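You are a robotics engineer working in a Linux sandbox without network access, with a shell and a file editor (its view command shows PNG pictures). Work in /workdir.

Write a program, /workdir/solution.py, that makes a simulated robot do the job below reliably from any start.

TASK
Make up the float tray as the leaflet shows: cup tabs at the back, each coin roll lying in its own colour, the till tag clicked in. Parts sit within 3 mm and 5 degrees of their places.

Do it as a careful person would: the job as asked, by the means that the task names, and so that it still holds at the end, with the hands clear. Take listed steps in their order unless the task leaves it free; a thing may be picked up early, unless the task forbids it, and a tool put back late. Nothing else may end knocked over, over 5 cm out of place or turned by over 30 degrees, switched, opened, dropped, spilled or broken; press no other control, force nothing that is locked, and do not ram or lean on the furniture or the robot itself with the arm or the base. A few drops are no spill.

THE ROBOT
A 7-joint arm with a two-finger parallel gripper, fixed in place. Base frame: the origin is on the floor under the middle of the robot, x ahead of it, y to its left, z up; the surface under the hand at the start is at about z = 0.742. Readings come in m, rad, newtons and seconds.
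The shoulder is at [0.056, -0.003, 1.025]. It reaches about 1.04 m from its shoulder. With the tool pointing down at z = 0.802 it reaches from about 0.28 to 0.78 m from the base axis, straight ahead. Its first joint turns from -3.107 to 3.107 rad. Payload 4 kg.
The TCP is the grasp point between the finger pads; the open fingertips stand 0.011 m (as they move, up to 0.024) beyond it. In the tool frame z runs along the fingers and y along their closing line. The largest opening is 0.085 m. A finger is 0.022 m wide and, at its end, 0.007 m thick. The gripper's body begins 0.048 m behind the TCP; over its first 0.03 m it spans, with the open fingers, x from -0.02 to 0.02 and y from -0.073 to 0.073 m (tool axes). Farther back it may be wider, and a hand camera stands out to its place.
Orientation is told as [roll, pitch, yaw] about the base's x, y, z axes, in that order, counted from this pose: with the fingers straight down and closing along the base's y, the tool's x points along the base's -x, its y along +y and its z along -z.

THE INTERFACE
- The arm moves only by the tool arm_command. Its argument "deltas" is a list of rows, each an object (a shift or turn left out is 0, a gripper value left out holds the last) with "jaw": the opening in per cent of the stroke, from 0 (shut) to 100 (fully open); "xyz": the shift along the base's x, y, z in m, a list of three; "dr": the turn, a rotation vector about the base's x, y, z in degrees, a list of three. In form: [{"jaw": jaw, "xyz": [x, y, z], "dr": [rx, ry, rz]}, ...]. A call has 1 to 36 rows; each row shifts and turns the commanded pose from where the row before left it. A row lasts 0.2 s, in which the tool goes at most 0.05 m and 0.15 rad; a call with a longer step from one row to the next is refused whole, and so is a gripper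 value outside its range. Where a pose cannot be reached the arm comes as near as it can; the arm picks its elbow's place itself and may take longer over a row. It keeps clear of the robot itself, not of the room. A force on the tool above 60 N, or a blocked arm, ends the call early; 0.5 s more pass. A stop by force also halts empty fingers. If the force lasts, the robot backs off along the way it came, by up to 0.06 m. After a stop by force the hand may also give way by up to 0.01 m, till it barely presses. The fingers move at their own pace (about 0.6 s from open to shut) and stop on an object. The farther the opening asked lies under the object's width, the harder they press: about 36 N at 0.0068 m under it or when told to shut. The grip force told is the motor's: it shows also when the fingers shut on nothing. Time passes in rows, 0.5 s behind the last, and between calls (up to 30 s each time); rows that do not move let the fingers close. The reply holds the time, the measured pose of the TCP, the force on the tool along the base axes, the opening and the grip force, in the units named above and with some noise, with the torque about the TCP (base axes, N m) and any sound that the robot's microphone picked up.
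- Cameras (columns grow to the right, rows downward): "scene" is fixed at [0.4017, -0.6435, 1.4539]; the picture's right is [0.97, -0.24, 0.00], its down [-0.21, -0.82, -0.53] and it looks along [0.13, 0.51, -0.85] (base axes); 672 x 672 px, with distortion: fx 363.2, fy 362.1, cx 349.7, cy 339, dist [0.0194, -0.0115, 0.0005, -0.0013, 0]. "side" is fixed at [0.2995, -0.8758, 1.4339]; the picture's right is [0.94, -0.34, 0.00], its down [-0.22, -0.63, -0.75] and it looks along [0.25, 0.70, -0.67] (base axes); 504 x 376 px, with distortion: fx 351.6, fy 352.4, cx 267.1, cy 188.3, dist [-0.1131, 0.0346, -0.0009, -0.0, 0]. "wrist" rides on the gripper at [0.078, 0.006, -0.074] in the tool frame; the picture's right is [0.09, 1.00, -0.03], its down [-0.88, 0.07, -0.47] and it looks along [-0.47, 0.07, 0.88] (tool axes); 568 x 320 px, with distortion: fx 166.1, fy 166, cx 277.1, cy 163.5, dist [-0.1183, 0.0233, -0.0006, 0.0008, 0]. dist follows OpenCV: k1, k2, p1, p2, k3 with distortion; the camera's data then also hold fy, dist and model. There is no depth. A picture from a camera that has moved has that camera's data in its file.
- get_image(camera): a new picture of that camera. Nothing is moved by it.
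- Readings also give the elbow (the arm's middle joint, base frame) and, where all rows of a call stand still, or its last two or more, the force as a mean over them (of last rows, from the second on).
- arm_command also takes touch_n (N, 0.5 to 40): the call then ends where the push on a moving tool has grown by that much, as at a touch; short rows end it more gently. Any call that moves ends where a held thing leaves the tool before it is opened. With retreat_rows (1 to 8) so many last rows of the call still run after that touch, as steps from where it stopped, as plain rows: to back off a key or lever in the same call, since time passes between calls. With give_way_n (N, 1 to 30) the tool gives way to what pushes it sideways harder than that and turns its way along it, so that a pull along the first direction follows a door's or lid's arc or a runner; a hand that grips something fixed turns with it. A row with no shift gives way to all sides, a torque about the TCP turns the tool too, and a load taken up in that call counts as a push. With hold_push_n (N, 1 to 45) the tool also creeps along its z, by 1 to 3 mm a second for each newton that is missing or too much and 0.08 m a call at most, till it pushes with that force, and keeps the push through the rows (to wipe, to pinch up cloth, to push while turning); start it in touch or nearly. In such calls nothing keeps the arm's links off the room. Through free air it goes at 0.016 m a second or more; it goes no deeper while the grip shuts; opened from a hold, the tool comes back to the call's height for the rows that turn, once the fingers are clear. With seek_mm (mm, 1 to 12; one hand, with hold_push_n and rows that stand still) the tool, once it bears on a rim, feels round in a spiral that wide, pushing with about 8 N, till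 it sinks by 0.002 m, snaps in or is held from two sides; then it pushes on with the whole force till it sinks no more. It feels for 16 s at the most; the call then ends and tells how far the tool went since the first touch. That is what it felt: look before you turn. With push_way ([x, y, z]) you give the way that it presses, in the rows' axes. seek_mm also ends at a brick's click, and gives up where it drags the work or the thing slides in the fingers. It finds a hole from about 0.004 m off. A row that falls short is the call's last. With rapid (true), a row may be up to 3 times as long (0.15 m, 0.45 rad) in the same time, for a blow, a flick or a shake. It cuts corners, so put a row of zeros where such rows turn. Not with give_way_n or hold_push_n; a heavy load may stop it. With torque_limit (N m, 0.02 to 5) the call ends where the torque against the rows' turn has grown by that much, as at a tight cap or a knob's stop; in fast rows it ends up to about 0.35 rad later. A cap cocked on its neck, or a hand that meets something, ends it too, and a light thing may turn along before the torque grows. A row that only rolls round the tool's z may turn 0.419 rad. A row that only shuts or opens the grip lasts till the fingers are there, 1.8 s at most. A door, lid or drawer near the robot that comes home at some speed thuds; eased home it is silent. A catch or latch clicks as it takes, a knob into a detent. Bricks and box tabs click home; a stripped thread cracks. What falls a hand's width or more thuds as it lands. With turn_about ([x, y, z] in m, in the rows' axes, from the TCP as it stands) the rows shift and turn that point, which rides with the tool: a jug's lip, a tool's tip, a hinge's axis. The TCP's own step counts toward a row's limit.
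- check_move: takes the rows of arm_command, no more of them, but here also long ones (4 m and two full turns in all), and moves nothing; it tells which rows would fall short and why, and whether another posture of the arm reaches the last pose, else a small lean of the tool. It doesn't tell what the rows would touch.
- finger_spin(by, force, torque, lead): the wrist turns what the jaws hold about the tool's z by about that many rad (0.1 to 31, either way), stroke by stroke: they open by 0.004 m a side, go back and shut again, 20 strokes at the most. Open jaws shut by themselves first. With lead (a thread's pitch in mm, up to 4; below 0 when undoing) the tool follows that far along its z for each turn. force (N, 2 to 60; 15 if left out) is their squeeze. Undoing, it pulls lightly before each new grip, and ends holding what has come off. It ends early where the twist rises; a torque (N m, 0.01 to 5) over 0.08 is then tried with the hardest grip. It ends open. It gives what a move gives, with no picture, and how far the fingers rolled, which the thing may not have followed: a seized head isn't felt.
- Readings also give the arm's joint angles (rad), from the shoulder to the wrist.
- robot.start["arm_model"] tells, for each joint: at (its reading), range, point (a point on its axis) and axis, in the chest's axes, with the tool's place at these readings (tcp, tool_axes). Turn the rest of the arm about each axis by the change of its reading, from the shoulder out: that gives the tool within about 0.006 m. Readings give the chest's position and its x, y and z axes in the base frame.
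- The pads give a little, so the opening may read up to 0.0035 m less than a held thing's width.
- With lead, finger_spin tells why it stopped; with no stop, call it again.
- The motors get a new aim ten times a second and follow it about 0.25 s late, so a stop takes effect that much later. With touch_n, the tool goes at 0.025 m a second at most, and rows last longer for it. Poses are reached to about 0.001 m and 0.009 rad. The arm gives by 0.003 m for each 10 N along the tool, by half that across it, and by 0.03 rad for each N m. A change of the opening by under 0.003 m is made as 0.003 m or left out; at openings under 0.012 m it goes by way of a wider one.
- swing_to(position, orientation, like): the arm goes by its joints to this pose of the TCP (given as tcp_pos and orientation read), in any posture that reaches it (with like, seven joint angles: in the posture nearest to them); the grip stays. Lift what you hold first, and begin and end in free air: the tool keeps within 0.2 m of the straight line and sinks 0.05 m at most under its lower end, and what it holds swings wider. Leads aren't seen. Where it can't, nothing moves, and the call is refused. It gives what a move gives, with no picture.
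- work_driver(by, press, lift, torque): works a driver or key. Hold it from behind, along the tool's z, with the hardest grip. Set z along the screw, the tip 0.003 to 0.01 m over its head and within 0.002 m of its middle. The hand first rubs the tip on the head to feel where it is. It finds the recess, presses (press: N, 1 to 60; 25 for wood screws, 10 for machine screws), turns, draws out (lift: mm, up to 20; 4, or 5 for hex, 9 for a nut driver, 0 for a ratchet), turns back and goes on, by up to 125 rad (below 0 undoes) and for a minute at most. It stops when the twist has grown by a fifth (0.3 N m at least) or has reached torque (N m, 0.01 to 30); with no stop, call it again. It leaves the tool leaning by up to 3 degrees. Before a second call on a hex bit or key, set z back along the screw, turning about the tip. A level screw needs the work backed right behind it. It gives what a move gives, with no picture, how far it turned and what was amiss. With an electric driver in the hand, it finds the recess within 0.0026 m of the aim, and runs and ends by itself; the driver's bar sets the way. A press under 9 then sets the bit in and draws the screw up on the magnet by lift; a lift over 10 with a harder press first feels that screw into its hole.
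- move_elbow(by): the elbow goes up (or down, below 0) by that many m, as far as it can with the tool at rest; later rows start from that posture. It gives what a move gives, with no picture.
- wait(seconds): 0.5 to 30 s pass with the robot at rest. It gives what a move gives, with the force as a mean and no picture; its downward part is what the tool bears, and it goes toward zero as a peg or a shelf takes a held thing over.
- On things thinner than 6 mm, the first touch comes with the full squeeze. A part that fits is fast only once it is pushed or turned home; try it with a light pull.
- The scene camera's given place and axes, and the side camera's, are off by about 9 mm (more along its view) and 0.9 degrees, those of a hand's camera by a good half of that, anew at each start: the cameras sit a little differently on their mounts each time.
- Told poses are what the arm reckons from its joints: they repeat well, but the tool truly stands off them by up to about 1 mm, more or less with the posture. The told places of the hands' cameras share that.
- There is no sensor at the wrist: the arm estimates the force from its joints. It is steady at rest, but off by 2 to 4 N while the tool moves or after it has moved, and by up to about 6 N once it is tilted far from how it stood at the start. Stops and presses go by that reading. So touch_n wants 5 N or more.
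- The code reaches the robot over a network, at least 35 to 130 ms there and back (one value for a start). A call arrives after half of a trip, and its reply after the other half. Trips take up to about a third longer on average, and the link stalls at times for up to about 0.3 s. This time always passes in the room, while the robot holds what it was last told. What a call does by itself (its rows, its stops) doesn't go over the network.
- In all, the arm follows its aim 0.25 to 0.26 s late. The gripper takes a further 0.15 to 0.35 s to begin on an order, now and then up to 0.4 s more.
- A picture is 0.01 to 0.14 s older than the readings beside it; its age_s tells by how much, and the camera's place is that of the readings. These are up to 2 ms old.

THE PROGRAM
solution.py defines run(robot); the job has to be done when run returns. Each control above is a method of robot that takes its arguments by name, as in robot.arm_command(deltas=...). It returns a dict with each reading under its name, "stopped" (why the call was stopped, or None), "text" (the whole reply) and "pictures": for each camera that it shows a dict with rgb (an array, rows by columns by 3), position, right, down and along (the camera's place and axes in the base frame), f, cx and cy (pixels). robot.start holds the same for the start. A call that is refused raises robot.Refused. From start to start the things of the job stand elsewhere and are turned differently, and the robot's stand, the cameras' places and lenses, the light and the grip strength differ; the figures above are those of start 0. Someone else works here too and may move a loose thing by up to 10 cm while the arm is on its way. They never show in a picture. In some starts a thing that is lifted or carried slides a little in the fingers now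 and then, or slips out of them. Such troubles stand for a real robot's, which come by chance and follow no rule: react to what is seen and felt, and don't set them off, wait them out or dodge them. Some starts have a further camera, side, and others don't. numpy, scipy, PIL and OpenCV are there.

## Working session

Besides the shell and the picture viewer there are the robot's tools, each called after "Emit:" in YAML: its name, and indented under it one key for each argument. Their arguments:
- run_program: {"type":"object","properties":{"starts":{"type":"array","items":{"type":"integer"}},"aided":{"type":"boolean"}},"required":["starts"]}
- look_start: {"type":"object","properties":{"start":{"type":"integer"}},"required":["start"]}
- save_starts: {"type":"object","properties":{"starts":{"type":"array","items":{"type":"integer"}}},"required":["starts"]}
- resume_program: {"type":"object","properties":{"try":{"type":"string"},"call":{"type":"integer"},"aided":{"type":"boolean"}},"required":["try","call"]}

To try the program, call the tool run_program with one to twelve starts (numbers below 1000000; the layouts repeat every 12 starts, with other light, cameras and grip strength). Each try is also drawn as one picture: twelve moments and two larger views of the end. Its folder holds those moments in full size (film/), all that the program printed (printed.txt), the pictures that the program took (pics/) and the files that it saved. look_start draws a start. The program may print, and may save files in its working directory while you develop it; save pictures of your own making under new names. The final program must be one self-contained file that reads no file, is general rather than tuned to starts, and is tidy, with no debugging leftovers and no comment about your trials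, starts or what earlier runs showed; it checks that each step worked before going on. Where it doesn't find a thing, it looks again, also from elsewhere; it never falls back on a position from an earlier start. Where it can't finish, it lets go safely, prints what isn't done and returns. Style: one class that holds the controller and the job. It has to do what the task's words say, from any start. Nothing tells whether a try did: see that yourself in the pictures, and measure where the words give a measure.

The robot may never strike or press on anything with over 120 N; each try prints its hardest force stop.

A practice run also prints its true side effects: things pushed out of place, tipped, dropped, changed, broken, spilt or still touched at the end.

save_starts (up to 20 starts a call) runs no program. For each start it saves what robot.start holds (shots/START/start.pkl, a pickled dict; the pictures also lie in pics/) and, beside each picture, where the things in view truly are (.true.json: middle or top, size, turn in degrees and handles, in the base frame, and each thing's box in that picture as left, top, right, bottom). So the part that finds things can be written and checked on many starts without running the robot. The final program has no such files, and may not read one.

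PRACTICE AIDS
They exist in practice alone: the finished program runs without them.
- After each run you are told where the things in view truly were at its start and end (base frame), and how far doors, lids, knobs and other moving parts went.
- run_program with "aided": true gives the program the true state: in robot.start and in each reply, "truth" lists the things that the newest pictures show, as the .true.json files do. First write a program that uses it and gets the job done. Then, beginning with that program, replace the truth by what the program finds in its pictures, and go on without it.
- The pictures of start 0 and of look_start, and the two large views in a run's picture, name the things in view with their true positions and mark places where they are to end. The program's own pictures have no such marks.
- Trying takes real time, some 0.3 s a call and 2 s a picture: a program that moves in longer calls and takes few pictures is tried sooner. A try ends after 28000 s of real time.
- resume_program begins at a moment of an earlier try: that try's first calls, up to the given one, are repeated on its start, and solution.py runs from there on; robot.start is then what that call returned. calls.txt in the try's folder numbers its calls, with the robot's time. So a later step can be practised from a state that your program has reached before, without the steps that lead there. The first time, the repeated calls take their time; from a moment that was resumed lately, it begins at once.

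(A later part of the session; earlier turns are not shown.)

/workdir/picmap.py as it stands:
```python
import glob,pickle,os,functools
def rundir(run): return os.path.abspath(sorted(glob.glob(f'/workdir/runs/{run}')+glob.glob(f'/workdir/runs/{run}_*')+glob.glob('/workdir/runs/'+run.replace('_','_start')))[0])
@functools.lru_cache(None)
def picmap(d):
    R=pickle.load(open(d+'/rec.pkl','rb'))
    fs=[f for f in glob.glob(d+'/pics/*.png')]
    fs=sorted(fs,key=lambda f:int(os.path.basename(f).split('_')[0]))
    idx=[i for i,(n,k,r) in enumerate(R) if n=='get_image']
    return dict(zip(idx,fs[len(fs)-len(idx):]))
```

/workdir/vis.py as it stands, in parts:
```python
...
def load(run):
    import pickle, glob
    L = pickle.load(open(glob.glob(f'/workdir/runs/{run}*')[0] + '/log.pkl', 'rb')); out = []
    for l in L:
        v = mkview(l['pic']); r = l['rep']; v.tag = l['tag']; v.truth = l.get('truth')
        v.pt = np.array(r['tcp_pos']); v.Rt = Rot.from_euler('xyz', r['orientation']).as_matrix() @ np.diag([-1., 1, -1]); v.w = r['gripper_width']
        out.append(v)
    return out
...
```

Emit:
run_program:
  starts: [0,1,2,3,4,5,6,7,8,9,10,11]

```text
start 0: the program ran to its end; ended at 679 s after 437 calls; force stops 0; side effects: none; picture: runs/011_start0/film.png
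truly, at the start (base frame, m): float tray middle [0.55, -0.121, 0.765], turned -111.0 degrees; two pound coin cup middle [0.704, 0.3, 0.767], turned 92.0 degrees; two pound coin roll middle [0.774, 0.026, 0.765], turned -100.0 degrees; one pound coin cup middle [0.485, 0.114, 0.767], turned -83.0 degrees; one pound coin roll middle [0.764, -0.021, 0.762], turned -100.0 degrees; fifty pence coin cup middle [0.677, 0.089, 0.767], turned 86.0 degrees; fifty pence coin roll middle [0.805, 0.215, 0.764], turned 80.0 degrees; twenty pence coin cup middle [0.691, 0.171, 0.767], turned -91.0 degrees; twenty pence coin roll middle [0.781, 0.074, 0.761], turned 80.0 degrees; ten pence coin cup middle [0.47, 0.209, 0.767], turned -71.0 degrees; ten pence coin roll middle [0.797, 0.167, 0.762], turned -100.0 degrees; two pence coin cup middle [0.531, 0.343, 0.767], turned -113.0 degrees; two pence coin roll middle [0.79, 0.12, 0.763], turned -100.0 degrees; five pound note bundle middle [0.425, -0.487, 0.783], turned -11.0 degrees; ten pound note bundle middle [0.452, -0.346, 0.785], turned -11.0 degrees; twenty pound note bundle middle [0.412, -0.557, 0.787], turned -11.0 degrees
truly, at the end (base frame, m): float tray middle [0.373, -0.33, 0.765], turned -111.0 degrees; two pound coin cup middle [0.462, -0.234, 0.773], turned -111.0 degrees; two pound coin roll middle [0.462, -0.239, 0.765], turned -110.0 degrees; one pound coin cup middle [0.438, -0.294, 0.773], turned -110.0 degrees; one pound coin roll middle [0.433, -0.304, 0.781], turned -126.0 degrees; fifty pence coin cup middle [0.433, -0.287, 0.796], turned -15.0 degrees; fifty pence coin roll middle [0.413, -0.368, 0.761], turned 69.0 degrees; twenty pence coin cup middle [0.384, -0.203, 0.773], turned -111.0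 degrees; twenty pence coin roll middle [0.384, -0.206, 0.762], turned 69.0 degrees; ten pence coin cup middle [0.362, -0.264, 0.773], turned -111.0 degrees; ten pence coin roll middle [0.361, -0.269, 0.763], turned -111.0 degrees; two pence coin cup middle [0.34, -0.321, 0.773], turned -111.0 degrees; two pence coin roll middle [0.336, -0.326, 0.764], turned -112.0 degrees; five pound note bundle middle [0.306, -0.703, 0.783], turned 4.0 degrees; ten pound note bundle middle [0.298, -0.559, 0.785], turned 4.0 degrees; twenty pound note bundle middle [0.312, -0.774, 0.787], turned 4.0 degrees

start 1: the program ran to its end; ended at 653 s after 411 calls; force stops 0; side effects: none; picture: runs/011_start1/film.png
truly, at the start (base frame, m): float tray middle [0.527, -0.038, 0.757], turned -100.0 degrees; two pound coin cup middle [0.368, 0.407, 0.759], turned -80.0 degrees; two pound coin roll middle [0.69, 0.385, 0.757], turned 91.0 degrees; one pound coin cup middle [0.588, 0.156, 0.759], turned 91.0 degrees; one pound coin roll middle [0.7, 0.143, 0.755], turned -89.0 degrees; fifty pence coin cup middle [0.457, 0.176, 0.759], turned 112.0 degrees; fifty pence coin roll middle [0.691, 0.288, 0.757], turned 91.0 degrees; twenty pence coin cup middle [0.363, 0.301, 0.759], turned 91.0 degrees; twenty pence coin roll middle [0.692, 0.239, 0.754], turned 91.0 degrees; ten pence coin cup middle [0.56, 0.324, 0.759], turned -92.0 degrees; ten pence coin roll middle [0.691, 0.336, 0.755], turned 91.0 degrees; two pence coin cup middle [0.592, 0.412, 0.759], turned 96.0 degrees; two pence coin roll middle [0.693, 0.192, 0.756], turned 91.0 degrees; five pound note bundle middle [0.506, -0.364, 0.775], turned -9.0 degrees; ten pound note bundle middle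 [0.528, -0.228, 0.777], turned -9.0 degrees; twenty pound note bundle middle [0.495, -0.432, 0.779], turned -9.0 degrees
truly, at the end (base frame, m): float tray middle [0.527, -0.038, 0.757], turned -100.0 degrees; two pound coin cup middle [0.594, 0.068, 0.764], turned -100.0 degrees; two pound coin roll middle [0.597, 0.072, 0.757], turned 80.0 degrees; one pound coin cup middle [0.583, 0.009, 0.764], turned -100.0 degrees; one pound coin roll middle [0.584, 0.012, 0.755], turned -101.0 degrees; fifty pence coin cup middle [0.513, -0.029, 0.78], turned 178.0 degrees; fifty pence coin roll middle [0.575, -0.045, 0.753], turned 76.0 degrees; twenty pence coin cup middle [0.432, 0.189, 0.759], turned 8.0 degrees; twenty pence coin roll middle [0.691, 0.237, 0.754], turned 91.0 degrees; ten pence coin cup middle [0.56, 0.324, 0.759], turned -92.0 degrees; ten pence coin roll middle [0.505, 0.024, 0.752], turned 80.0 degrees; two pence coin cup middle [0.592, 0.412, 0.759], turned 96.0 degrees; two pence coin roll middle [0.509, -0.027, 0.765], turned -53.0 degrees; five pound note bundle middle [0.507, -0.363, 0.775], turned -9.0 degrees; ten pound note bundle middle [0.528, -0.228, 0.777], turned -9.0 degrees; twenty pound note bundle middle [0.495, -0.432, 0.779], turned -9.0 degrees

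start 2: the program ran to its end; ended at 791 s after 486 calls; force stops 0; side effects: none; picture: runs/011_start2/film.png
truly, at the start (base frame, m): float tray middle [0.57, -0.156, 0.76], turned -105.0 degrees; two pound coin cup middle [0.705, 0.178, 0.762], turned -97.0 degrees; two pound coin roll middle [0.789, 0.119, 0.76], turned -102.0 degrees; one pound coin cup middle [0.662, 0.058, 0.762], turned -114.0 degrees; one pound coin roll middle [0.761, -0.021, 0.756], turned -102.0 degrees; fifty pence coin cup middle [0.557, 0.077, 0.762], turned -116.0 degrees; fifty pence coin roll middle [0.809, 0.212, 0.759], turned -102.0 degrees; twenty pence coin cup middle [0.536, 0.289, 0.762], turned -76.0 degrees; twenty pence coin roll middle [0.78, 0.073, 0.755], turned -102.0 degrees; ten pence coin cup middle [0.694, 0.275, 0.762], turned -95.0 degrees; ten pence coin roll middle [0.799, 0.166, 0.757], turned -102.0 degrees; two pence coin cup middle [0.468, 0.116, 0.762], turned -117.0 degrees; two pence coin roll middle [0.77, 0.026, 0.758], turned -102.0 degrees; five pound note bundle middle [0.476, -0.505, 0.779], turned -16.0 degrees; ten pound note bundle middle [0.517, -0.361, 0.781], turned -16.0 degrees; twenty pound note bundle middle [0.455, -0.577, 0.783], turned -16.0 degrees
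truly, at the end (base frame, m): float tray middle [0.57, -0.156, 0.76], turned -105.0 degrees; two pound coin cup middle [0.653, -0.047, 0.768], turned -105.0 degrees; two pound coin roll middle [0.654, -0.048, 0.76], turned -100.0 degrees; one pound coin cup middle [0.636, -0.111, 0.768], turned -105.0 degrees; one pound coin roll middle [0.636, -0.113, 0.758], turned -107.0 degrees; fifty pence coin cup middle [0.619, -0.175, 0.768], turned -104.0 degrees; fifty pence coin roll middle [0.619, -0.178, 0.76], turned -107.0 degrees; twenty pence coin cup middle [0.567, -0.026, 0.771], turned -103.0 degrees; twenty pence coin roll middle [0.78, 0.073, 0.755], turned -102.0 degrees; ten pence coin cup middle [0.551, -0.088, 0.768], turned -105.0 degrees; ten pence coin roll middle [0.553, -0.089, 0.758], turned -106.0 degrees; two pence coin cup middle [0.534, -0.153, 0.768], turned -104.0 degrees; two pence coin roll middle [0.77, 0.026, 0.758], turned -102.0 degrees; five pound note bundle middle [0.565, -0.209, 0.776], turned -15.0 degrees; ten pound note bundle middle [0.557, -0.239, 0.778], turned -15.0 degrees; twenty pound note bundle middle [0.55, -0.27, 0.78], turned -15.0 degrees

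start 3: the program ran to its end; ended at 570 s after 330 calls; force stops 0; side effects: none; picture: runs/011_start3/film.png
truly, at the start (base frame, m): float tray middle [0.566, 0.005, 0.774], turned -86.0 degrees; two pound coin cup middle [0.68, 0.433, 0.776], turned 65.0 degrees; two pound coin roll middle [0.714, 0.243, 0.774], turned -83.0 degrees; one pound coin cup middle [0.45, 0.307, 0.776], turned 104.0 degrees; one pound coin roll middle [0.73, 0.104, 0.77], turned -83.0 degrees; fifty pence coin cup middle [0.587, 0.313, 0.776], turned 77.0 degrees; fifty pence coin roll middle [0.703, 0.336, 0.773], turned -83.0 degrees; twenty pence coin cup middle [0.394, 0.396, 0.776], turned -111.0 degrees; twenty pence coin roll middle [0.719, 0.197, 0.769], turned -84.0 degrees; ten pence coin cup middle [0.613, 0.221, 0.776], turned -85.0 degrees; ten pence coin roll middle [0.708, 0.29, 0.771], turned -83.0 degrees; two pence coin cup middle [0.485, 0.226, 0.776], turned 107.0 degrees; two pence coin roll middle [0.724, 0.15, 0.772], turned -83.0 degrees; five pound note bundle middle [0.474, -0.365, 0.793], turned 0.0 degrees; ten pound note bundle middle [0.474, -0.215, 0.795], turned 0.0 degrees; twenty pound note bundle middle [0.474, -0.44, 0.797], turned 0.0 degrees
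truly, at the end (base frame, m): float tray middle [0.566, 0.005, 0.774], turned -86.0 degrees; two pound coin cup middle [0.609, 0.136, 0.782], turned -87.0 degrees; two pound coin roll middle [0.609, 0.136, 0.774], turned -87.0 degrees; one pound coin cup middle [0.47, 0.297, 0.776], turned 104.0 degrees; one pound coin roll middle [0.73, 0.104, 0.77], turned -84.0 degrees; fifty pence coin cup middle [0.618, 0.004, 0.782], turned -87.0 degrees; fifty pence coin roll middle [0.619, 0.002, 0.774], turned -87.0 degrees; twenty pence coin cup middle [0.519, 0.129, 0.782], turned -87.0 degrees; twenty pence coin roll middle [0.719, 0.197, 0.769], turned -84.0 degrees; ten pence coin cup middle [0.526, 0.062, 0.782], turned -86.0 degrees; ten pence coin roll middle [0.526, 0.064, 0.772], turned -87.0 degrees; two pence coin cup middle [0.53, -0.002, 0.782], turned -86.0 degrees; two pence coin roll middle [0.529, -0.006, 0.773], turned -87.0 degrees; five pound note bundle middle [0.474, -0.365, 0.793], turned 0.0 degrees; ten pound note bundle middle [0.474, -0.215, 0.795], turned 0.0 degrees; twenty pound note bundle middle [0.474, -0.44, 0.797], turned 0.0 degrees

start 4: the program ran to its end; ended at 574 s after 383 calls; force stops 0; side effects: none; picture: runs/011_start4/film.png
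truly, at the start (base frame, m): float tray middle [0.54, -0.043, 0.77], turned -72.0 degrees; two pound coin cup middle [0.502, 0.314, 0.772], turned -102.0 degrees; two pound coin roll middle [0.715, 0.257, 0.771], turned 93.0 degrees; one pound coin cup middle [0.6, 0.379, 0.772], turned -88.0 degrees; one pound coin roll middle [0.725, 0.114, 0.768], turned -87.0 degrees; fifty pence coin cup middle [0.475, 0.193, 0.772], turned -84.0 degrees; fifty pence coin roll middle [0.72, 0.161, 0.77], turned 93.0 degrees; twenty pence coin cup middle [0.609, 0.186, 0.772], turned -101.0 degrees; twenty pence coin roll middle [0.717, 0.208, 0.767], turned 93.0 degrees; ten pence coin cup middle [0.497, 0.403, 0.772], turned -122.0 degrees; ten pence coin roll middle [0.714, 0.305, 0.768], turned -87.0 degrees; two pence coin cup middle [0.632, 0.289, 0.772], turned -89.0 degrees; two pence coin roll middle [0.71, 0.353, 0.769], turned 93.0 degrees; five pound note bundle middle [0.559, -0.417, 0.788], turned 7.0 degrees; ten pound note bundle middle [0.543, -0.279, 0.79], turned 7.0 degrees; twenty pound note bundle middle [0.568, -0.486, 0.792], turned 7.0 degrees
truly, at the end (base frame, m): float tray middle [0.54, -0.043, 0.77], turned -72.0 degrees; two pound coin cup middle [0.502, 0.314, 0.772], turned -102.0 degrees; two pound coin roll middle [0.715, 0.257, 0.771], turned 93.0 degrees; one pound coin cup middle [0.6, 0.379, 0.772], turned -88.0 degrees; one pound coin roll middle [0.57, 0.025, 0.764], turned -73.0 degrees; fifty pence coin cup middle [0.588, -0.032, 0.777], turned -72.0 degrees; fifty pence coin roll middle [0.589, -0.031, 0.77], turned 108.0 degrees; twenty pence coin cup middle [0.471, 0.06, 0.777], turned -72.0 degrees; twenty pence coin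 roll middle [0.717, 0.208, 0.767], turned 93.0 degrees; ten pence coin cup middle [0.497, 0.403, 0.772], turned -122.0 degrees; ten pence coin roll middle [0.714, 0.305, 0.768], turned -87.0 degrees; two pence coin cup middle [0.632, 0.289, 0.772], turned -89.0 degrees; two pence coin roll middle [0.709, 0.353, 0.769], turned 93.0 degrees; five pound note bundle middle [0.562, -0.089, 0.785], turned 18.0 degrees; ten pound note bundle middle [0.571, -0.115, 0.787], turned 18.0 degrees; twenty pound note bundle middle [0.581, -0.142, 0.789], turned 18.0 degrees

start 5: the program ran to its end; ended at 518 s after 318 calls; force stops 0; side effects: none; picture: runs/011_start5/film.png
truly, at the start (base frame, m): float tray middle [0.559, -0.082, 0.771], turned -89.0 degrees; two pound coin cup middle [0.637, 0.134, 0.773], turned -93.0 degrees; two pound coin roll middle [0.783, 0.148, 0.77], turned 83.0 degrees; one pound coin cup middle [0.481, 0.179, 0.773], turned -78.0 degrees; one pound coin roll middle [0.753, -0.008, 0.767], turned -98.0 degrees; fifty pence coin cup middle [0.486, 0.373, 0.773], turned 51.0 degrees; fifty pence coin roll middle [0.795, 0.253, 0.769], turned 83.0 degrees; twenty pence coin cup middle [0.709, 0.322, 0.773], turned 55.0 degrees; twenty pence coin roll middle [0.777, 0.098, 0.766], turned 83.0 degrees; ten pence coin cup middle [0.662, 0.222, 0.773], turned -92.0 degrees; ten pence coin roll middle [0.789, 0.201, 0.768], turned -99.0 degrees; two pence coin cup middle [0.543, 0.265, 0.773], turned -120.0 degrees; two pence coin roll middle [0.77, 0.043, 0.769], turned 83.0 degrees; five pound note bundle middle [0.479, -0.476, 0.79], turned 14.0 degrees; ten pound note bundle middle [0.443, -0.33, 0.792], turned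 14.0 degrees; twenty pound note bundle middle [0.498, -0.549, 0.794], turned 14.0 degrees
truly, at the end (base frame, m): float tray middle [0.559, -0.082, 0.771], turned -89.0 degrees; two pound coin cup middle [0.611, 0.046, 0.779], turned -89.0 degrees; two pound coin roll middle [0.783, 0.148, 0.77], turned 83.0 degrees; one pound coin cup middle [0.611, -0.02, 0.779], turned -90.0 degrees; one pound coin roll middle [0.612, -0.021, 0.769], turned -92.0 degrees; fifty pence coin cup middle [0.486, 0.373, 0.773], turned 51.0 degrees; fifty pence coin roll middle [0.795, 0.253, 0.769], turned 83.0 degrees; twenty pence coin cup middle [0.709, 0.322, 0.773], turned 55.0 degrees; twenty pence coin roll middle [0.777, 0.098, 0.766], turned 83.0 degrees; ten pence coin cup middle [0.662, 0.222, 0.773], turned -92.0 degrees; ten pence coin roll middle [0.789, 0.201, 0.768], turned -99.0 degrees; two pence coin cup middle [0.522, -0.088, 0.779], turned -90.0 degrees; two pence coin roll middle [0.522, -0.088, 0.77], turned 90.0 degrees; five pound note bundle middle [0.567, -0.135, 0.787], turned 0.0 degrees; ten pound note bundle middle [0.443, -0.33, 0.792], turned 14.0 degrees; twenty pound note bundle middle [0.498, -0.55, 0.794], turned 14.0 degrees

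start 6: the program ran to its end; ended at 371 s after 236 calls; force stops 0; side effects: none; picture: runs/011_start6/film.png
truly, at the start (base frame, m): float tray middle [0.549, -0.011, 0.773], turned -81.0 degrees; two pound coin cup middle [0.587, 0.39, 0.776], turned -71.0 degrees; two pound coin roll middle [0.716, 0.338, 0.772], turned 82.0 degrees; one pound coin cup middle [0.579, 0.217, 0.776], turned -78.0 degrees; one pound coin roll middle [0.702, 0.186, 0.769], turned -97.0 degrees; fifty pence coin cup middle [0.35, 0.349, 0.776], turned 144.0 degrees; fifty pence coin roll middle [0.742, 0.436, 0.772], turned 81.0 degrees; twenty pence coin cup middle [0.483, 0.308, 0.776], turned -92.0 degrees; twenty pence coin roll middle [0.708, 0.289, 0.768], turned 81.0 degrees; ten pence coin cup middle [0.614, 0.31, 0.776], turned 98.0 degrees; ten pence coin roll middle [0.726, 0.387, 0.77], turned -98.0 degrees; two pence coin cup middle [0.464, 0.208, 0.776], turned -76.0 degrees; two pence coin roll middle [0.7, 0.237, 0.771], turned 81.0 degrees; five pound note bundle middle [0.521, -0.379, 0.793], turned -13.0 degrees; ten pound note bundle middle [0.554, -0.232, 0.795], turned -13.0 degrees; twenty pound note bundle middle [0.504, -0.453, 0.797], turned -13.0 degrees
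truly, at the end (base frame, m): float tray middle [0.549, -0.011, 0.773], turned -81.0 degrees; two pound coin cup middle [0.587, 0.39, 0.776], turned -71.0 degrees; two pound coin roll middle [0.716, 0.337, 0.772], turned 81.0 degrees; one pound coin cup middle [0.59, 0.058, 0.781], turned -81.0 degrees; one pound coin roll middle [0.591, 0.058, 0.771], turned -81.0 degrees; fifty pence coin cup middle [0.35, 0.349, 0.776], turned 144.0 degrees; fifty pence coin roll middle [0.742, 0.436, 0.772], turned 82.0 degrees; twenty pence coin cup middle [0.483, 0.308, 0.776], turned -92.0 degrees; twenty pence coin roll middle [0.708, 0.289, 0.768], turned 81.0 degrees; ten pence coin cup middle [0.614, 0.31, 0.776], turned 98.0 degrees; ten pence coin roll middle [0.726, 0.387, 0.77], turned -98.0 degrees; two pence coin cup middle [0.514, -0.023, 0.781], turned -81.0 degrees; two pence coin roll middle [0.7, 0.237, 0.771], turned 81.0 degrees; five pound note bundle middle [0.521, -0.379, 0.793], turned -13.0 degrees; ten pound note bundle middle [0.555, -0.232, 0.795], turned -13.0 degrees; twenty pound note bundle middle [0.504, -0.453, 0.797], turned -13.0 degrees

start 7: the program ran to its end; ended at 594 s after 372 calls; force stops 0; side effects: none; picture: runs/011_start7/film.png
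truly, at the start (base frame, m): float tray middle [0.542, -0.054, 0.758], turned -98.0 degrees; two pound coin cup middle [0.661, 0.37, 0.76], turned 75.0 degrees; two pound coin roll middle [0.758, 0.32, 0.756], turned -92.0 degrees; one pound coin cup middle [0.532, 0.395, 0.76], turned -89.0 degrees; one pound coin roll middle [0.746, 0.085, 0.754], turned -91.0 degrees; fifty pence coin cup middle [0.591, 0.146, 0.76], turned 87.0 degrees; fifty pence coin roll middle [0.751, 0.132, 0.756], turned -92.0 degrees; twenty pence coin cup middle [0.625, 0.242, 0.76], turned 70.0 degrees; twenty pence coin roll middle [0.752, 0.178, 0.753], turned 88.0 degrees; ten pence coin cup middle [0.524, 0.3, 0.76], turned 82.0 degrees; ten pence coin roll middle [0.748, 0.273, 0.754], turned -91.0 degrees; two pence coin cup middle [0.42, 0.2, 0.76], turned -114.0 degrees; two pence coin roll middle [0.754, 0.226, 0.755], turned -92.0 degrees; five pound note bundle middle [0.526, -0.396, 0.776], turned -20.0 degrees; ten pound note bundle middle [0.574, -0.263, 0.778], turned -20.0 degrees; twenty pound note bundle middle [0.501, -0.462, 0.78], turned -20.0 degrees
truly, at the end (base frame, m): float tray middle [0.542, -0.054, 0.758], turned -98.0 degrees; two pound coin cup middle [0.736, 0.411, 0.76], turned 75.0 degrees; two pound coin roll middle [0.608, 0.06, 0.754], turned -99.0 degrees; one pound coin cup middle [0.598, -0.003, 0.765], turned -98.0 degrees; one pound coin roll middle [0.598, -0.003, 0.756], turned -100.0 degrees; fifty pence coin cup middle [0.59, -0.064, 0.765], turned -98.0 degrees; fifty pence coin roll middle [0.59, -0.068, 0.758], turned -96.0 degrees; twenty pence coin cup middle [0.525, 0.069, 0.765], turned -98.0 degrees; twenty pence coin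 roll middle [0.524, 0.07, 0.755], turned 83.0 degrees; ten pence coin cup middle [0.524, 0.187, 0.76], turned 33.0 degrees; ten pence coin roll middle [0.754, 0.273, 0.754], turned -92.0 degrees; two pence coin cup middle [0.42, 0.2, 0.76], turned -114.0 degrees; two pence coin roll middle [0.508, -0.053, 0.753], turned -99.0 degrees; five pound note bundle middle [0.526, -0.396, 0.776], turned -20.0 degrees; ten pound note bundle middle [0.574, -0.263, 0.778], turned -20.0 degrees; twenty pound note bundle middle [0.501, -0.462, 0.78], turned -20.0 degrees

start 8: the program ran to its end; ended at 594 s after 370 calls; force stops 0; side effects: none; picture: runs/011_start8/film.png
truly, at the start (base frame, m): float tray middle [0.579, -0.014, 0.761], turned -88.0 degrees; two pound coin cup middle [0.372, 0.089, 0.763], turned -109.0 degrees; two pound coin roll middle [0.714, 0.377, 0.761], turned 90.0 degrees; one pound coin cup middle [0.39, 0.351, 0.763], turned -52.0 degrees; one pound coin roll middle [0.714, 0.267, 0.758], turned -90.0 degrees; fifty pence coin cup middle [0.574, 0.197, 0.763], turned 117.0 degrees; fifty pence coin roll middle [0.713, 0.43, 0.76], turned -90.0 degrees; twenty pence coin cup middle [0.367, 0.191, 0.763], turned -68.0 degrees; twenty pence coin roll middle [0.714, 0.322, 0.757], turned 90.0 degrees; ten pence coin cup middle [0.613, 0.304, 0.763], turned 97.0 degrees; ten pence coin roll middle [0.713, 0.484, 0.759], turned -90.0 degrees; two pence coin cup middle [0.602, 0.443, 0.763], turned -85.0 degrees; two pence coin roll middle [0.714, 0.213, 0.759], turned -90.0 degrees; five pound note bundle middle [0.455, -0.35, 0.777], turned -1.0 degrees; ten pound note bundle middle [0.457, -0.22, 0.779], turned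 -1.0 degrees; twenty pound note bundle middle [0.454, -0.415, 0.781], turned -1.0 degrees
truly, at the end (base frame, m): float tray middle [0.579, -0.014, 0.761], turned -88.0 degrees; two pound coin cup middle [0.372, 0.089, 0.763], turned -109.0 degrees; two pound coin roll middle [0.714, 0.377, 0.761], turned 88.0 degrees; one pound coin cup middle [0.529, 0.149, 0.775], turned -90.0 degrees; one pound coin roll middle [0.623, 0.04, 0.755], turned -89.0 degrees; fifty pence coin cup middle [0.582, 0.214, 0.763], turned 116.0 degrees; fifty pence coin roll middle [0.713, 0.43, 0.76], turned -90.0 degrees; twenty pence coin cup middle [0.367, 0.191, 0.763], turned -68.0 degrees; twenty pence coin roll middle [0.714, 0.322, 0.758], turned 90.0 degrees; ten pence coin cup middle [0.547, 0.038, 0.768], turned -88.0 degrees; ten pence coin roll middle [0.713, 0.484, 0.759], turned -90.0 degrees; two pence coin cup middle [0.548, -0.02, 0.768], turned -89.0 degrees; two pence coin roll middle [0.714, 0.213, 0.76], turned -90.0 degrees; five pound note bundle middle [0.588, -0.059, 0.775], turned 2.0 degrees; ten pound note bundle middle [0.587, -0.086, 0.776], turned 1.0 degrees; twenty pound note bundle middle [0.453, -0.414, 0.781], turned -1.0 degrees

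start 9: the program ran to its end; ended at 529 s after 332 calls; force stops 0; side effects: none; picture: runs/011_start9/film.png
truly, at the start (base frame, m): float tray middle [0.562, -0.128, 0.759], turned -104.0 degrees; two pound coin cup middle [0.544, 0.197, 0.762], turned -87.0 degrees; two pound coin roll middle [0.771, 0.138, 0.759], turned 88.0 degrees; one pound coin cup middle [0.444, 0.134, 0.762], turned -91.0 degrees; one pound coin roll middle [0.77, 0.09, 0.755], turned -92.0 degrees; fifty pence coin cup middle [0.679, 0.185, 0.762], turned -111.0 degrees; fifty pence coin roll middle [0.777, 0.326, 0.758], turned -92.0 degrees; twenty pence coin cup middle [0.655, 0.29, 0.762], turned 106.0 degrees; twenty pence coin roll middle [0.773, 0.185, 0.754], turned 88.0 degrees; ten pence coin cup middle [0.508, 0.327, 0.762], turned -64.0 degrees; ten pence coin roll middle [0.775, 0.279, 0.756], turned -92.0 degrees; two pence coin cup middle [0.638, 0.113, 0.762], turned 77.0 degrees; two pence coin roll middle [0.774, 0.232, 0.757], turned 88.0 degrees; five pound note bundle middle [0.435, -0.481, 0.778], turned -8.0 degrees; ten pound note bundle middle [0.456, -0.336, 0.78], turned -8.0 degrees; twenty pound note bundle middle [0.424, -0.554, 0.783], turned -8.0 degrees
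truly, at the end (base frame, m): float tray middle [0.562, -0.128, 0.759], turned -104.0 degrees; two pound coin cup middle [0.538, 0.168, 0.762], turned -87.0 degrees; two pound coin roll middle [0.643, -0.021, 0.756], turned 77.0 degrees; one pound coin cup middle [0.626, -0.082, 0.767], turned -104.0 degrees; one pound coin roll middle [0.773, 0.114, 0.759], turned 89.0 degrees; fifty pence coin cup middle [0.61, -0.146, 0.767], turned -104.0 degrees; fifty pence coin roll middle [0.61, -0.148, 0.76], turned -105.0 degrees; twenty pence coin cup middle [0.559, 0.002, 0.767], turned -105.0 degrees; twenty pence coin roll middle [0.668, 0.062, 0.747], turned -95.0 degrees; ten pence coin cup middle [0.543, -0.062, 0.767], turned -104.0 degrees; ten pence coin roll middle [0.775, 0.279, 0.756], turned -92.0 degrees; two pence coin cup middle [0.551, -0.004, 0.794], turned -15.0 degrees; two pence coin roll middle [0.774, 0.232, 0.757], turned 88.0 degrees; five pound note bundle middle [0.435, -0.481, 0.778], turned -8.0 degrees; ten pound note bundle middle [0.456, -0.336, 0.78], turned -8.0 degrees; twenty pound note bundle middle [0.424, -0.554, 0.783], turned -8.0 degrees

start 10: the program ran to its end; ended at 527 s after 322 calls; force stops 0; side effects: none; picture: runs/011_start10/film.png
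truly, at the start (base frame, m): float tray middle [0.551, 0.022, 0.763], turned -90.0 degrees; two pound coin cup middle [0.604, 0.369, 0.766], turned -91.0 degrees; two pound coin roll middle [0.709, 0.347, 0.762], turned 96.0 degrees; one pound coin cup middle [0.467, 0.398, 0.766], turned -88.0 degrees; one pound coin roll middle [0.704, 0.399, 0.76], turned 96.0 degrees; fifty pence coin cup middle [0.584, 0.246, 0.766], turned 87.0 degrees; fifty pence coin roll middle [0.698, 0.455, 0.762], turned 96.0 degrees; twenty pence coin cup middle [0.341, 0.354, 0.766], turned -75.0 degrees; twenty pence coin roll middle [0.714, 0.291, 0.759], turned 96.0 degrees; ten pence coin cup middle [0.425, 0.221, 0.766], turned 99.0 degrees; ten pence coin roll middle [0.725, 0.184, 0.76], turned 96.0 degrees; two pence coin cup middle [0.571, 0.458, 0.766], turned -102.0 degrees; two pence coin roll middle [0.719, 0.239, 0.761], turned 96.0 degrees; five pound note bundle middle [0.515, -0.33, 0.782], turned 15.0 degrees; ten pound note bundle middle [0.477, -0.187, 0.784], turned 15.0 degrees; twenty pound note bundle middle [0.534, -0.401, 0.786], turned 15.0 degrees
truly, at the end (base frame, m): float tray middle [0.551, 0.022, 0.763], turned -90.0 degrees; two pound coin cup middle [0.58, 0.325, 0.766], turned -92.0 degrees; two pound coin roll middle [0.709, 0.347, 0.762], turned 96.0 degrees; one pound coin cup middle [0.603, 0.083, 0.771], turned -90.0 degrees; one pound coin roll middle [0.602, 0.081, 0.761], turned 89.0 degrees; fifty pence coin cup middle [0.602, 0.017, 0.771], turned -91.0 degrees; fifty pence coin roll middle [0.602, 0.017, 0.763], turned 90.0 degrees; twenty pence coin cup middle [0.517, 0.147, 0.771], turned -90.0 degrees; twenty pence coin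 roll middle [0.518, 0.147, 0.76], turned 89.0 degrees; ten pence coin cup middle [0.419, 0.215, 0.779], turned 68.0 degrees; ten pence coin roll middle [0.517, 0.082, 0.757], turned 89.0 degrees; two pence coin cup middle [0.516, 0.017, 0.771], turned -90.0 degrees; two pence coin roll middle [0.72, 0.238, 0.761], turned 95.0 degrees; five pound note bundle middle [0.515, -0.33, 0.782], turned 15.0 degrees; ten pound note bundle middle [0.477, -0.187, 0.784], turned 15.0 degrees; twenty pound note bundle middle [0.534, -0.401, 0.786], turned 15.0 degrees

start 11: the program ran to its end; ended at 695 s after 442 calls; force stops 0; side effects: none; picture: runs/011_start11/film.png
truly, at the start (base frame, m): float tray middle [0.533, -0.081, 0.757], turned -75.0 degrees; two pound coin cup middle [0.527, 0.162, 0.76], turned -100.0 degrees; two pound coin roll middle [0.756, 0.153, 0.758], turned 81.0 degrees; one pound coin cup middle [0.65, 0.328, 0.76], turned -116.0 degrees; one pound coin roll middle [0.735, 0.015, 0.754], turned -99.0 degrees; fifty pence coin cup middle [0.388, 0.152, 0.76], turned 91.0 degrees; fifty pence coin roll middle [0.77, 0.244, 0.757], turned -99.0 degrees; twenty pence coin cup middle [0.654, 0.236, 0.76], turned 81.0 degrees; twenty pence coin roll middle [0.749, 0.107, 0.753], turned -99.0 degrees; ten pence coin cup middle [0.525, 0.315, 0.76], turned -69.0 degrees; ten pence coin roll middle [0.763, 0.198, 0.755], turned -99.0 degrees; two pence coin cup middle [0.661, 0.142, 0.76], turned -98.0 degrees; two pence coin roll middle [0.742, 0.061, 0.756], turned -99.0 degrees; five pound note bundle middle [0.476, -0.473, 0.776], turned -6.0 degrees; ten pound note bundle middle [0.491, -0.326, 0.778], turned -6.0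 degrees; twenty pound note bundle middle [0.468, -0.546, 0.78], turned -6.0 degrees
truly, at the end (base frame, m): float tray middle [0.533, -0.081, 0.757], turned -75.0 degrees; two pound coin cup middle [0.55, 0.052, 0.765], turned -75.0 degrees; two pound coin roll middle [0.553, 0.05, 0.758], turned 106.0 degrees; one pound coin cup middle [0.567, -0.01, 0.765], turned -76.0 degrees; one pound coin roll middle [0.568, -0.011, 0.755], turned -76.0 degrees; fifty pence coin cup middle [0.388, 0.152, 0.76], turned 91.0 degrees; fifty pence coin roll middle [0.584, -0.073, 0.753], turned -75.0 degrees; twenty pence coin cup middle [0.465, 0.029, 0.765], turned -75.0 degrees; twenty pence coin roll middle [0.521, 0.05, 0.794], turned -81.0 degrees; ten pence coin cup middle [0.537, 0.165, 0.76], turned -87.0 degrees; ten pence coin roll middle [0.483, -0.032, 0.752], turned -77.0 degrees; two pence coin cup middle [0.5, -0.096, 0.765], turned -75.0 degrees; two pence coin roll middle [0.501, -0.097, 0.757], turned -75.0 degrees; five pound note bundle middle [0.553, -0.129, 0.773], turned 15.0 degrees; ten pound note bundle middle [0.56, -0.166, 0.775], turned 15.0 degrees; twenty pound note bundle middle [0.468, -0.546, 0.78], turned -6.0 degrees
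```

```bash
cd /workdir && for s in 0 1 2 3 4 5 6 7 8 9 10 11; do echo "== $s $(grep -c ' pick(.*False' runs/011_start$s/log.txt) pickfail, $(grep -c ' find(.*None' runs/011_start$s/log.txt) notfound"; grep "DROP" runs/011_start$s/log.txt | sed 's/|.*views//' | cut -c13-100; done; grep -v "best_guess" runs/011_start6/log.txt | awk '$1>=55 && $1<=85' | cut -c1-170 | head -24
```

```text
== 0 0 pickfail, 0 notfound
DROP divider 2 at <516.8 -228.2 878.6 [v72 v74 v76 v78 v80]
DROP yellow cup at <614.5 -87.9 851.3 [v149 v151 v153 v155 v157]
DROP purple roll at <648.4 -29.1 820.1 [v253 v255 v257 v259 v261]
DROP blue roll at <434.2 -175.6 852.2 [v373 v375 v377 v379 v381]
DROP till tag at <390.6 -294.3 878.6 [v429 v431 v433 v435 v437]
== 1 3 pickfail, 0 notfound
DROP teal bundle at <506.5 -364.2 872.9 [v95 v97 v99 v101 v103]
DROP green cup at <434.9 154.2 846.0 [v214 v216 v218 v220 v222]
DROP yellow roll at <572.9 -51.0 788.8 [v311 v313 v315 v317 v319]
DROP green roll at <691.6 239.0 844.8 [v352 v354 v356 v358 v360]
== 2 2 pickfail, 0 notfound
DROP pink bundle at <540.7 -299.1 872.3 [v175 v177 v179 v181 v183]
DROP green cup at <568.8 -24.3 845.9 [v278 v280 v282 v284 v286]
DROP purple roll at <653.3 -47.7 819.1 [v358 v360 v362 v364 v366]
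DROP blue roll at <551.4 -89.4 846.3 [v433 v435 v437 v439 v441]
DROP till tag at <500.2 -75.9 786.8 [v478 v480 v482 v484 v486]
== 3 3 pickfail, 0 notfound
DROP divider 1 at <474.2 -328.1 887.6 [v43 v45 v47 v49 v51]
DROP green cup at <521.0 129.2 861.3 [v130 v132 v134 v136 v138]
DROP blue roll at <526.4 63.4 835.6 [v280 v282 v284 v286 v288]
DROP till tag at <609.7 -330.3 887.5 [v322 v324 v326 v328 v330]
== 4 8 pickfail, 0 notfound
DROP pink bundle at <550.8 -346.9 884.6 [v160 v162 v164 v166 v168]
DROP red roll at <568.9 25.5 802.3 [v283 v285 v287 v289 v291]
DROP till tag at <650.6 -298.8 884.4 [v375 v377 v379 v381 v383]
== 5 7 pickfail, 0 notfound
DROP teal bundle at <566.4 -136.3 884.4 [v107 v109 v111 v113 v115]
DROP red roll at <610.9 -20.1 804.4 [v251 v253 v255 v257 v259]
DROP till tag at <590.3 -235.4 883.7 [v310 v312 v314 v316 v318]
== 6 9 pickfail, 0 notfound
DROP divider 1 at <549.6 -213.1 885.6 [v46 v48 v50 v52 v54]
DROP till tag at <563.1 -105.4 884.8 [v228 v230 v232 v234 v236]
== 7 2 pickfail, 0 notfound
DROP divider 2 at <510.3 -427.4 871.9 [v63 v65 v67 v69 v71]
DROP blue cup at <521.0 164.8 845.0 [v170 v172 v174 v176 v178]
DROP red roll at <598.9 -3.3 789.9 [v248 v250 v252 v254 v256]
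DROP blue roll at <748.8 273.5 845.3 [v315 v317 v319 v321 v323]
DROP till tag at <611.9 -330.9 871.2 [v364 v366 v368 v370 v372]
== 8 6 pickfail, 1 notfound
DROP brown bundle at <588.6 -86.2 832.6 [v132 v134 v136 v138 v140]
DROP red cup at <567.8 109.9 850.7 [v181 v183 v185 v187 v189]
DROP purple roll at <713.2 377.8 850.8 [v290 v292 v294 v296 v298]
DROP red roll at <622.8 40.3 793.8 [v322 v324 v326 v328 v330]
DROP till tag at <595.0 -227.0 877.8 [v362 v364 v366 v368 v370]
== 9 3 pickfail, 0 notfound
DROP divider 2 at <545.3 -225.7 873.4 [v66 v68 v70 v72 v74]
DROP orange cup at <576.0 -38.2 846.3 [v194 v196 v198 v200 v202]
DROP red roll at <770.7 89.3 844.5 [v246 v248 v250 v252 v254]
DROP green roll at <626.3 59.1 845.1 [v292 v294 v296 v298 v300]
DROP till tag at <602.0 -442.3 871.8 [v324 v326 v328 v330 v332]
== 10 2 pickfail, 0 notfound
DROP divider 1 at <508.1 -293.5 778.1 [v41 v43 v45 v47 v49]
DROP blue cup at <465.1 138.7 851.1 [v148 v150 v152 v154 v156]
DROP orange roll at <719.5 239.2 849.9 [v291 v293 v295 v297 v299]
DROP till tag at <722.9 -256.0 877.2 [v314 v316 v318 v320 v322]
== 11 1 pickfail, 0 notfound
DROP brown bundle at <559.3 -161.5 870.6 [v127 v129 v131 v133 v135]
DROP blue cup at <500.1 103.9 843.4 [v241 v243 v245 v247 v249]
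DROP red roll at <566.2 -11.3 842.9 [v313 v315 v317 v319 v321]
DROP green roll at <470.7 32.0 843.4 [v357 v359 v361 v363 v365]
DROP till tag at <672.3 -464.3 869.4 [v434 v436 v438 v440 v442]
  61  100.3  * arm_c [] p=[0.4838, 0.3003, 0.9725] F=[-0.6, -1.5, -1.6] w=0.0852 g=0.1 !! out of reach, approached as far as the arm can: row 6 (row 6: joint 1 at its end
  62  100.3 survey() -> None 
  63  101.8   * arm_c [] p=[0.486, 0.3009, 0.9704] F=[-1.3, -1.7, -1.1] w=0.0852 g=0.1 !! out of reach, approached as far as the arm can: row 1 (row 1: joint 1 at its end
  64  101.8      align [v64] x=[-4.4  1.1 -0.1 -0.  -0.  12.7] share=0.79 n=53
  64  101.8   refine(purple cup [v64] <593.0 392.0 748.7|0.0 0.0 18.0>) -> [<588.5 391.7 748.6|-0.0 -0.0 18.7> 0.791] DBG 0.9477
  64  101.8      align [v64] x=[ 3.9 -1.  -0.  -0.   0.  12.1] share=0.59 n=37
  64  101.8   refine(purple cup [v64] <593.0 392.0 748.7|0.0 0.0 -162.0>) -> [<589.0 391.7 748.7|-0.0 0.0 -161.3> 0.5873] 
  65  102.9    * arm_c [] p=[0.4887, 0.3042, 0.9653] F=[-0.8, -1.0, -1.9] w=0.0852 g=0.0 !! out of reach, approached as far as the arm can: row 2 (row 2: joint 1 at its e
  66  102.9       align [v64 v66] x=[ 0.  -0.1 -0.1  0.  -0.  -5.7] share=0.73 n=99
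  66  102.9    refine(purple cup [v64 v66] <588.5 391.7 748.6|-0.0 -0.0 18.7>) -> [<588.5 391.6 748.5|-0.0 -0.0 18.4> 0.7279] DBG [0.6754 0]
  66  102.9   find_tab(purple cup <588.5 391.7 748.6|-0.0 -0.0 18.7> v64) -> [<588.5 391.6 748.5|-0.0 -0.0 18.4> [v64 v66]] 
  66  102.9  inspect(purple cup <591.0 393.0 748.7|0.0 0.0 18.0>) -> [<588.5 391.6 748.5|-0.0 -0.0 18.4> [v64 v66]] 
  66  102.9 find(purple cup) -> [<588.5 391.6 748.5|-0.0 -0.0 18.4> [v64 v66]] 
  67  104.5  * arm_c [] p=[0.4939, 0.3062, 0.9631] F=[-0.9, -0.5, -2.0] w=0.0172 g=0.1 !! out of reach, approached as far as the arm can: row 2 (row 2: joint 1 at its end
  67  104.5 pick(purple cup <588.5 391.6 748.5|-0.0 -0.0 18.4> [v64 v66]) -> False 
  69  107.3      align [v69] x=[ -2.2   1.   -0.1   0.   -0.  -32.7] share=0.81 n=86
  69  107.3   refine(red cup [v69] <582.5 216.5 748.7|0.0 0.0 14.0>) -> [<580.1 216.9 748.6|0.0 -0.0 12.1> 0.8113] DBG 0.976
  69  107.3      align [v69] x=[ -2.5  -0.9  -0.   -0.   -0.  -33.6] share=0.73 n=77
  69  107.3   refine(red cup [v69] <582.5 216.5 748.7|0.0 0.0 -166.0>) -> [<584.7 218.0 748.7|-0.0 -0.0 -167.9> 0.7264] 
  71  109.2       align [v69 v71] x=[ 0.   0.4  0.   0.  -0.   1.6] share=0.70 n=142
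  71  109.2    refine(red cup [v69 v71] <580.1 216.9 748.6|0.0 -0.0 12.1>) -> [<580.0 217.4 748.6|0.0 -0.0 12.2> 0.6961] DBG [1 0]
  71  109.2   find_tab(red cup <580.1 216.9 748.6|0.0 -0.0 12.1> v69) -> [<580.0 217.4 748.6|0.0 -0.0 12.2> [v69 v71]] 
  71  109.2  inspect(red cup <582.0 219.0 748.7|0.0 0.0 12.0>) -> [<580.0 217.4 748.6|0.0 -0.0 12.2> [v69 v71]] 
  71  109.2 find(red cup) -> [<580.0 217.4 748.6|0.0 -0.0 12.2> [v69 v71]] 
```

```bash
cd /workdir && cat > jt.py <<'E'
import sys,pickle,numpy as np
from picmap import *
d=rundir(sys.argv[1]); R=pickle.load(open(d+'/rec.pkl','rb')); a,b,st=map(int,sys.argv[2:5])
for i,(n,kw,r) in enumerate(R):
    if a<=i<=b and i%st==0 and n!='get_image' and 'joint angles' in r: print(i,n[:5],len(kw.get('deltas',[])),np.round(r['joint angles'],2),'el',np.round(r['elbow'],2),'p',np.round(r['tcp_pos'],3),np.round(r['orientation'],2))
E
python3 jt.py 011_6 0 62 1 | awk 'NR<=2 || NR%3==0'; python3 jt.py 010_7 0 760 50; python3 - <<'E'
import pickle
R=pickle.load(open('/workdir/runs/011_start6/rec.pkl','rb'))
m=R[0][2]['arm_model']; print(m); print(R[62][2]['text'][-700:] if R[62][0]!='get_image' else R[61][2]['text'][-700:])
E
```

```text
0 start 0 [-0.44  0.45 -1.08  1.62  0.4   1.32  2.44] el [ 0.22 -0.08  1.41] p [0.445 0.118 1.022] [ 0. -0.  0.]
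1 swing 0 [-0.01  0.29 -0.02  1.59  0.01  1.26 -0.  ] el [ 0.18 -0.01  1.43] p [0.48  0.    1.022] [ 0.   -0.    3.14]
2 arm_c 7 [-0.14  0.25 -0.    1.78 -0.07  0.76  0.18] el [ 0.16 -0.02  1.43] p [ 0.549 -0.051  1.   ] [-0.    0.35  3.14]
8 arm_c 18 [-0.25  0.57 -0.36  1.53  0.1   1.07  1.56] el [ 0.28 -0.06  1.38] p [0.548 0.019 0.925] [ 0.    0.1  -1.48]
14 arm_c 14 [ 0.49  0.59  0.46  1.78 -0.14  0.71 -0.84] el [0.27 0.11 1.37] p [0.544 0.038 0.86 ] [0.   0.2  2.31]
20 arm_c 13 [-0.74  0.61  0.3   1.28 -0.51  1.11  1.16] el [ 0.24 -0.17  1.37] p [ 0.5   -0.423  0.983] [-0.    0.35  3.14]
26 arm_c 20 [ 1.15 -0.44  1.98  2.06  0.6   0.67 -0.3 ] el [ 0.   -0.16  1.41] p [ 0.29  -0.363  0.935] [-0.    0.3   2.34]
32 arm_c 7 [ 2.03 -0.98  2.18  1.26  0.79  1.28 -0.08] el [ 0.23 -0.3   1.26] p [ 0.53  -0.344  0.868] [-0.    0.    2.92]
36 arm_c 5 [ 2.04 -1.03  2.2   1.28  0.83  1.23 -0.1 ] el [ 0.24 -0.31  1.25] p [ 0.531 -0.344  0.836] [-0.   -0.    2.92]
39 arm_c 4 [ 2.05 -1.    2.2   1.27  0.8   1.25 -0.08] el [ 0.24 -0.31  1.25] p [ 0.532 -0.344  0.85 ] [-0.   -0.    2.92]
42 arm_c 2 [ 2.17 -0.82  2.07  1.35  0.72  1.38 -0.13] el [ 0.24 -0.24  1.32] p [ 0.549 -0.213  0.948] [ 0.  -0.   3.1]
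47 arm_c 8 [ 2.15 -0.56  2.09  2.06  0.84  0.62 -0.58] el [ 0.19 -0.17  1.38] p [ 0.507 -0.066  0.894] [-0.    0.3  -3.14]
53 arm_c 8 [ 2.21 -0.94  2.02  1.27  0.82  1.41 -0.12] el [ 0.27 -0.26  1.28] p [ 0.581 -0.215  0.924] [-0.    0.   -3.14]
59 arm_c 19 [ 3.   -0.75  2.13  1.42  0.94  1.11 -1.01] el [ 0.34 -0.03  1.34] p [0.632 0.219 0.971] [-0.    0.35 -3.14]
0 start 0 [ 0.06  0.46  0.72  1.37 -0.3   1.42 -2.49] el [0.25 0.   1.4 ] p [ 0.503 -0.177  1.041] [-0. -0.  0.]
50 arm_c 5 [-0.65  0.95  0.26  1.07 -0.23  1.14  0.55] el [ 0.33 -0.21  1.27] p [ 0.516 -0.429  0.826] [ 0.  -0.   2.8]
100 arm_c 6 [-0.19  0.55  0.2   1.8  -0.14  0.8   0.33] el [ 0.27 -0.05  1.38] p [ 0.482 -0.141  0.856] [0.   0.   3.01]
200 arm_c 7 [-0.25  0.44  0.08  2.09 -0.28  0.33  0.43] el [ 0.23 -0.05  1.4 ] p [ 0.496 -0.121  0.852] [0.   0.3  3.01]
250 arm_c 28 [ 0.65  1.25  0.57  0.39 -0.24  1.55 -1.53] el [0.38 0.24 1.16] p [0.706 0.297 0.853] [0.   0.3  2.06]
350 arm_c 5 [-0.53  0.64 -0.24  1.49  0.17  1.04  0.12] el [ 0.27 -0.13  1.36] p [ 0.531 -0.19   0.892] [ 0.   -0.02  3.01]
400 arm_c 6 [-0.33  0.43 -0.09  2.11  0.11  0.3  -0.06] el [ 0.23 -0.06  1.41] p [ 0.491 -0.11   0.853] [0.   0.3  2.92]
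500 arm_c 16 [-0.09  0.86  0.06  1.34 -0.05  0.94 -1.55] el [ 0.38 -0.03  1.3 ] p [ 0.628 -0.069  0.805] [0.   0.01 1.44]
550 arm_c 1 [ 0.08  0.73  0.12  1.66 -0.11  0.77 -1.61] el [0.34 0.02 1.34] p [0.554 0.003 0.802] [0.01 0.   1.44]
600 arm_c 9 [ 0.49  1.31  0.1   0.44 -0.01  1.25 -0.5 ] el [0.42 0.18 1.13] p [0.754 0.32  0.776] [0.   0.18 3.11]
700 arm_c 11 [ 0.48  0.87  0.15  1.2  -0.    0.81 -0.39] el [0.35 0.14 1.3 ] p [0.701 0.234 0.853] [0.   0.3  3.14]
750 arm_c 6 [-0.66  1.19 -0.09  0.33  0.09  1.47 -0.05] el [ 0.37 -0.24  1.18] p [ 0.662 -0.451  0.893] [-0.    0.16  2.46]
{'at': [-0.44349, 0.44611, -1.08263, 1.62263, 0.40509, 1.31807, 2.44154], 'range': [[-3.05433, 3.05433], [-2.19911, 2.19911], [-3.05433, 3.05433], [0.03491, 2.53073], [-3.05433, 3.05433], [-2.04204, 2.04204], [-3.05433, 3.05433]], 'point': [[0.06, 0.0, -0.1284], [0.0577, -0.0049, 0.0], [0.1369, -0.0496, 0.1898], [0.2156, -0.0836, 0.382], [0.3665, 0.0515, 0.3326], [0.4448, 0.1179, 0.3062], [0.4449, 0.1181, 0.1388]], 'axis': [[0.0, 0.0, 1.0], [0.429, 0.9033, 0.0], [-0.3897, 0.1851, -0.9021], [-0.5185, 0.7655, 0.381], [-0.7399, -0.625, 0.2489], [-0.6455, 0.7638, -0.0007], [-0.0014, -0.0002, 1.0]], 'slides': [False, False, False, False, False, False, False], 'tcp': [0.4451, 0.1181, -0.0033], 'tool_axes': [[-1.0, -0.0016, -0.0014], [-0.0016, 1.0, 0.0002], [0.0014, 0.0002, -1.0]]}
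t: 100.3
tcp_pos: [0.4838, 0.3003, 0.9725]
orientation: [-0.007, 0.349, -3.14]
contact_force: [-0.6, -1.5, -1.6]
wrist_torque: [0.31, -0.21, -0.01]
gripper_width: 0.0852
grip_force: 0.1
joint angles: [3.06, -0.922, 1.569, 1.709, 1.276, 1.496, -1.625]
elbow: [0.3912, -0.0152, 1.2841]
out of reach, approached as far as the arm can: row 6 (row 6: joint 1 at its end (1 is at the shoulder); short by 0.02 m and 0.0 rad)
joints allow a turn about the tool's z of: [1.396, -4.712]
chest position: [0.0002, -0.0, 1.0248]
chest axes: [[1.0, 0.0, 0.0], [0.0, 1.0, 0.0], [0.0, 0.0, 1.0]]
```

```bash
cd /workdir
cat offl.py; RAW=1 python3 mo.py 3 1 011_0:72 011_3:43 011_6:46 011_7:63 011_9:66 011_10:41 011_1:95 011_2:175 011_4:160 011_5:107 011_8:132 011_11:127
```

```text
# offline access to a run's views: j=job(run); v=view(j,n)
import pickle,cv2,numpy as np,importlib
import os
if os.path.exists("v/m.png"): os.remove("v/m.png")
from picmap import *
from main import *
class _Fake:
    class Refused(Exception): pass
    def get_image(s,camera):
        rep=s.R[s.n][2]
        for c,p in rep['pictures'].items(): p['rgb']=cv2.imread(picmap(s.d)[s.n])[...,::-1].copy()
        return rep
def job(run):
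    r=_Fake(); r.d=rundir(run); r.R=pickle.load(open(r.d+'/rec.pkl','rb')); r.S=pickle.load(open(r.d+'/state.pkl','rb'))
    r.start=r.R[0][2] if 'wrist' in r.R[0][2]['pictures'] and 'tcp_pos' in r.R[0][2] else {**r.R[1][2],'pictures':{'wrist':{**r.R[2][2]['pictures']['wrist'],'rgb':np.zeros((320,568,3))}}}
    j=FloatTrayJob(r); j.log=open(r.d+'/log.txt').read().split('\n'); j.P={p.name:p for p in j.parts}; return j
def view(j,n):
    r=j.robot; ks=[c for c in r.S if c<=n]
    if ks:
        st=pickle.loads(r.S[max(ks)]); done=st.pop('done'); vars(j).update(st)
        for p in j.parts: p.done=p.name in done
    r.n=n; j.reply=[x[2] for x in r.R[:n] if 'tcp_pos' in x[2]][-1]; j.tool=tool_pose(j.reply); v=j.look(); v.n=n; return v
def calls(j,pat): return [(int(l.split()[0]),l) for l in j.log if pat in l]
def save(ims,cols,sc=1):
    ims=[cv2.resize(np.clip(i if i.ndim==3 else np.dstack([i]*3),0,1).astype(np.float32),None,fx=sc,fy=sc) for i in ims]
    while len(ims)%cols: ims.append(ims[0]*0)
    cv2.imwrite('v/m.png',(np.vstack([np.hstack(ims[i:i+cols]) for i in range(0,len(ims),cols)])[...,::-1]*255).astype(np.uint8))
```

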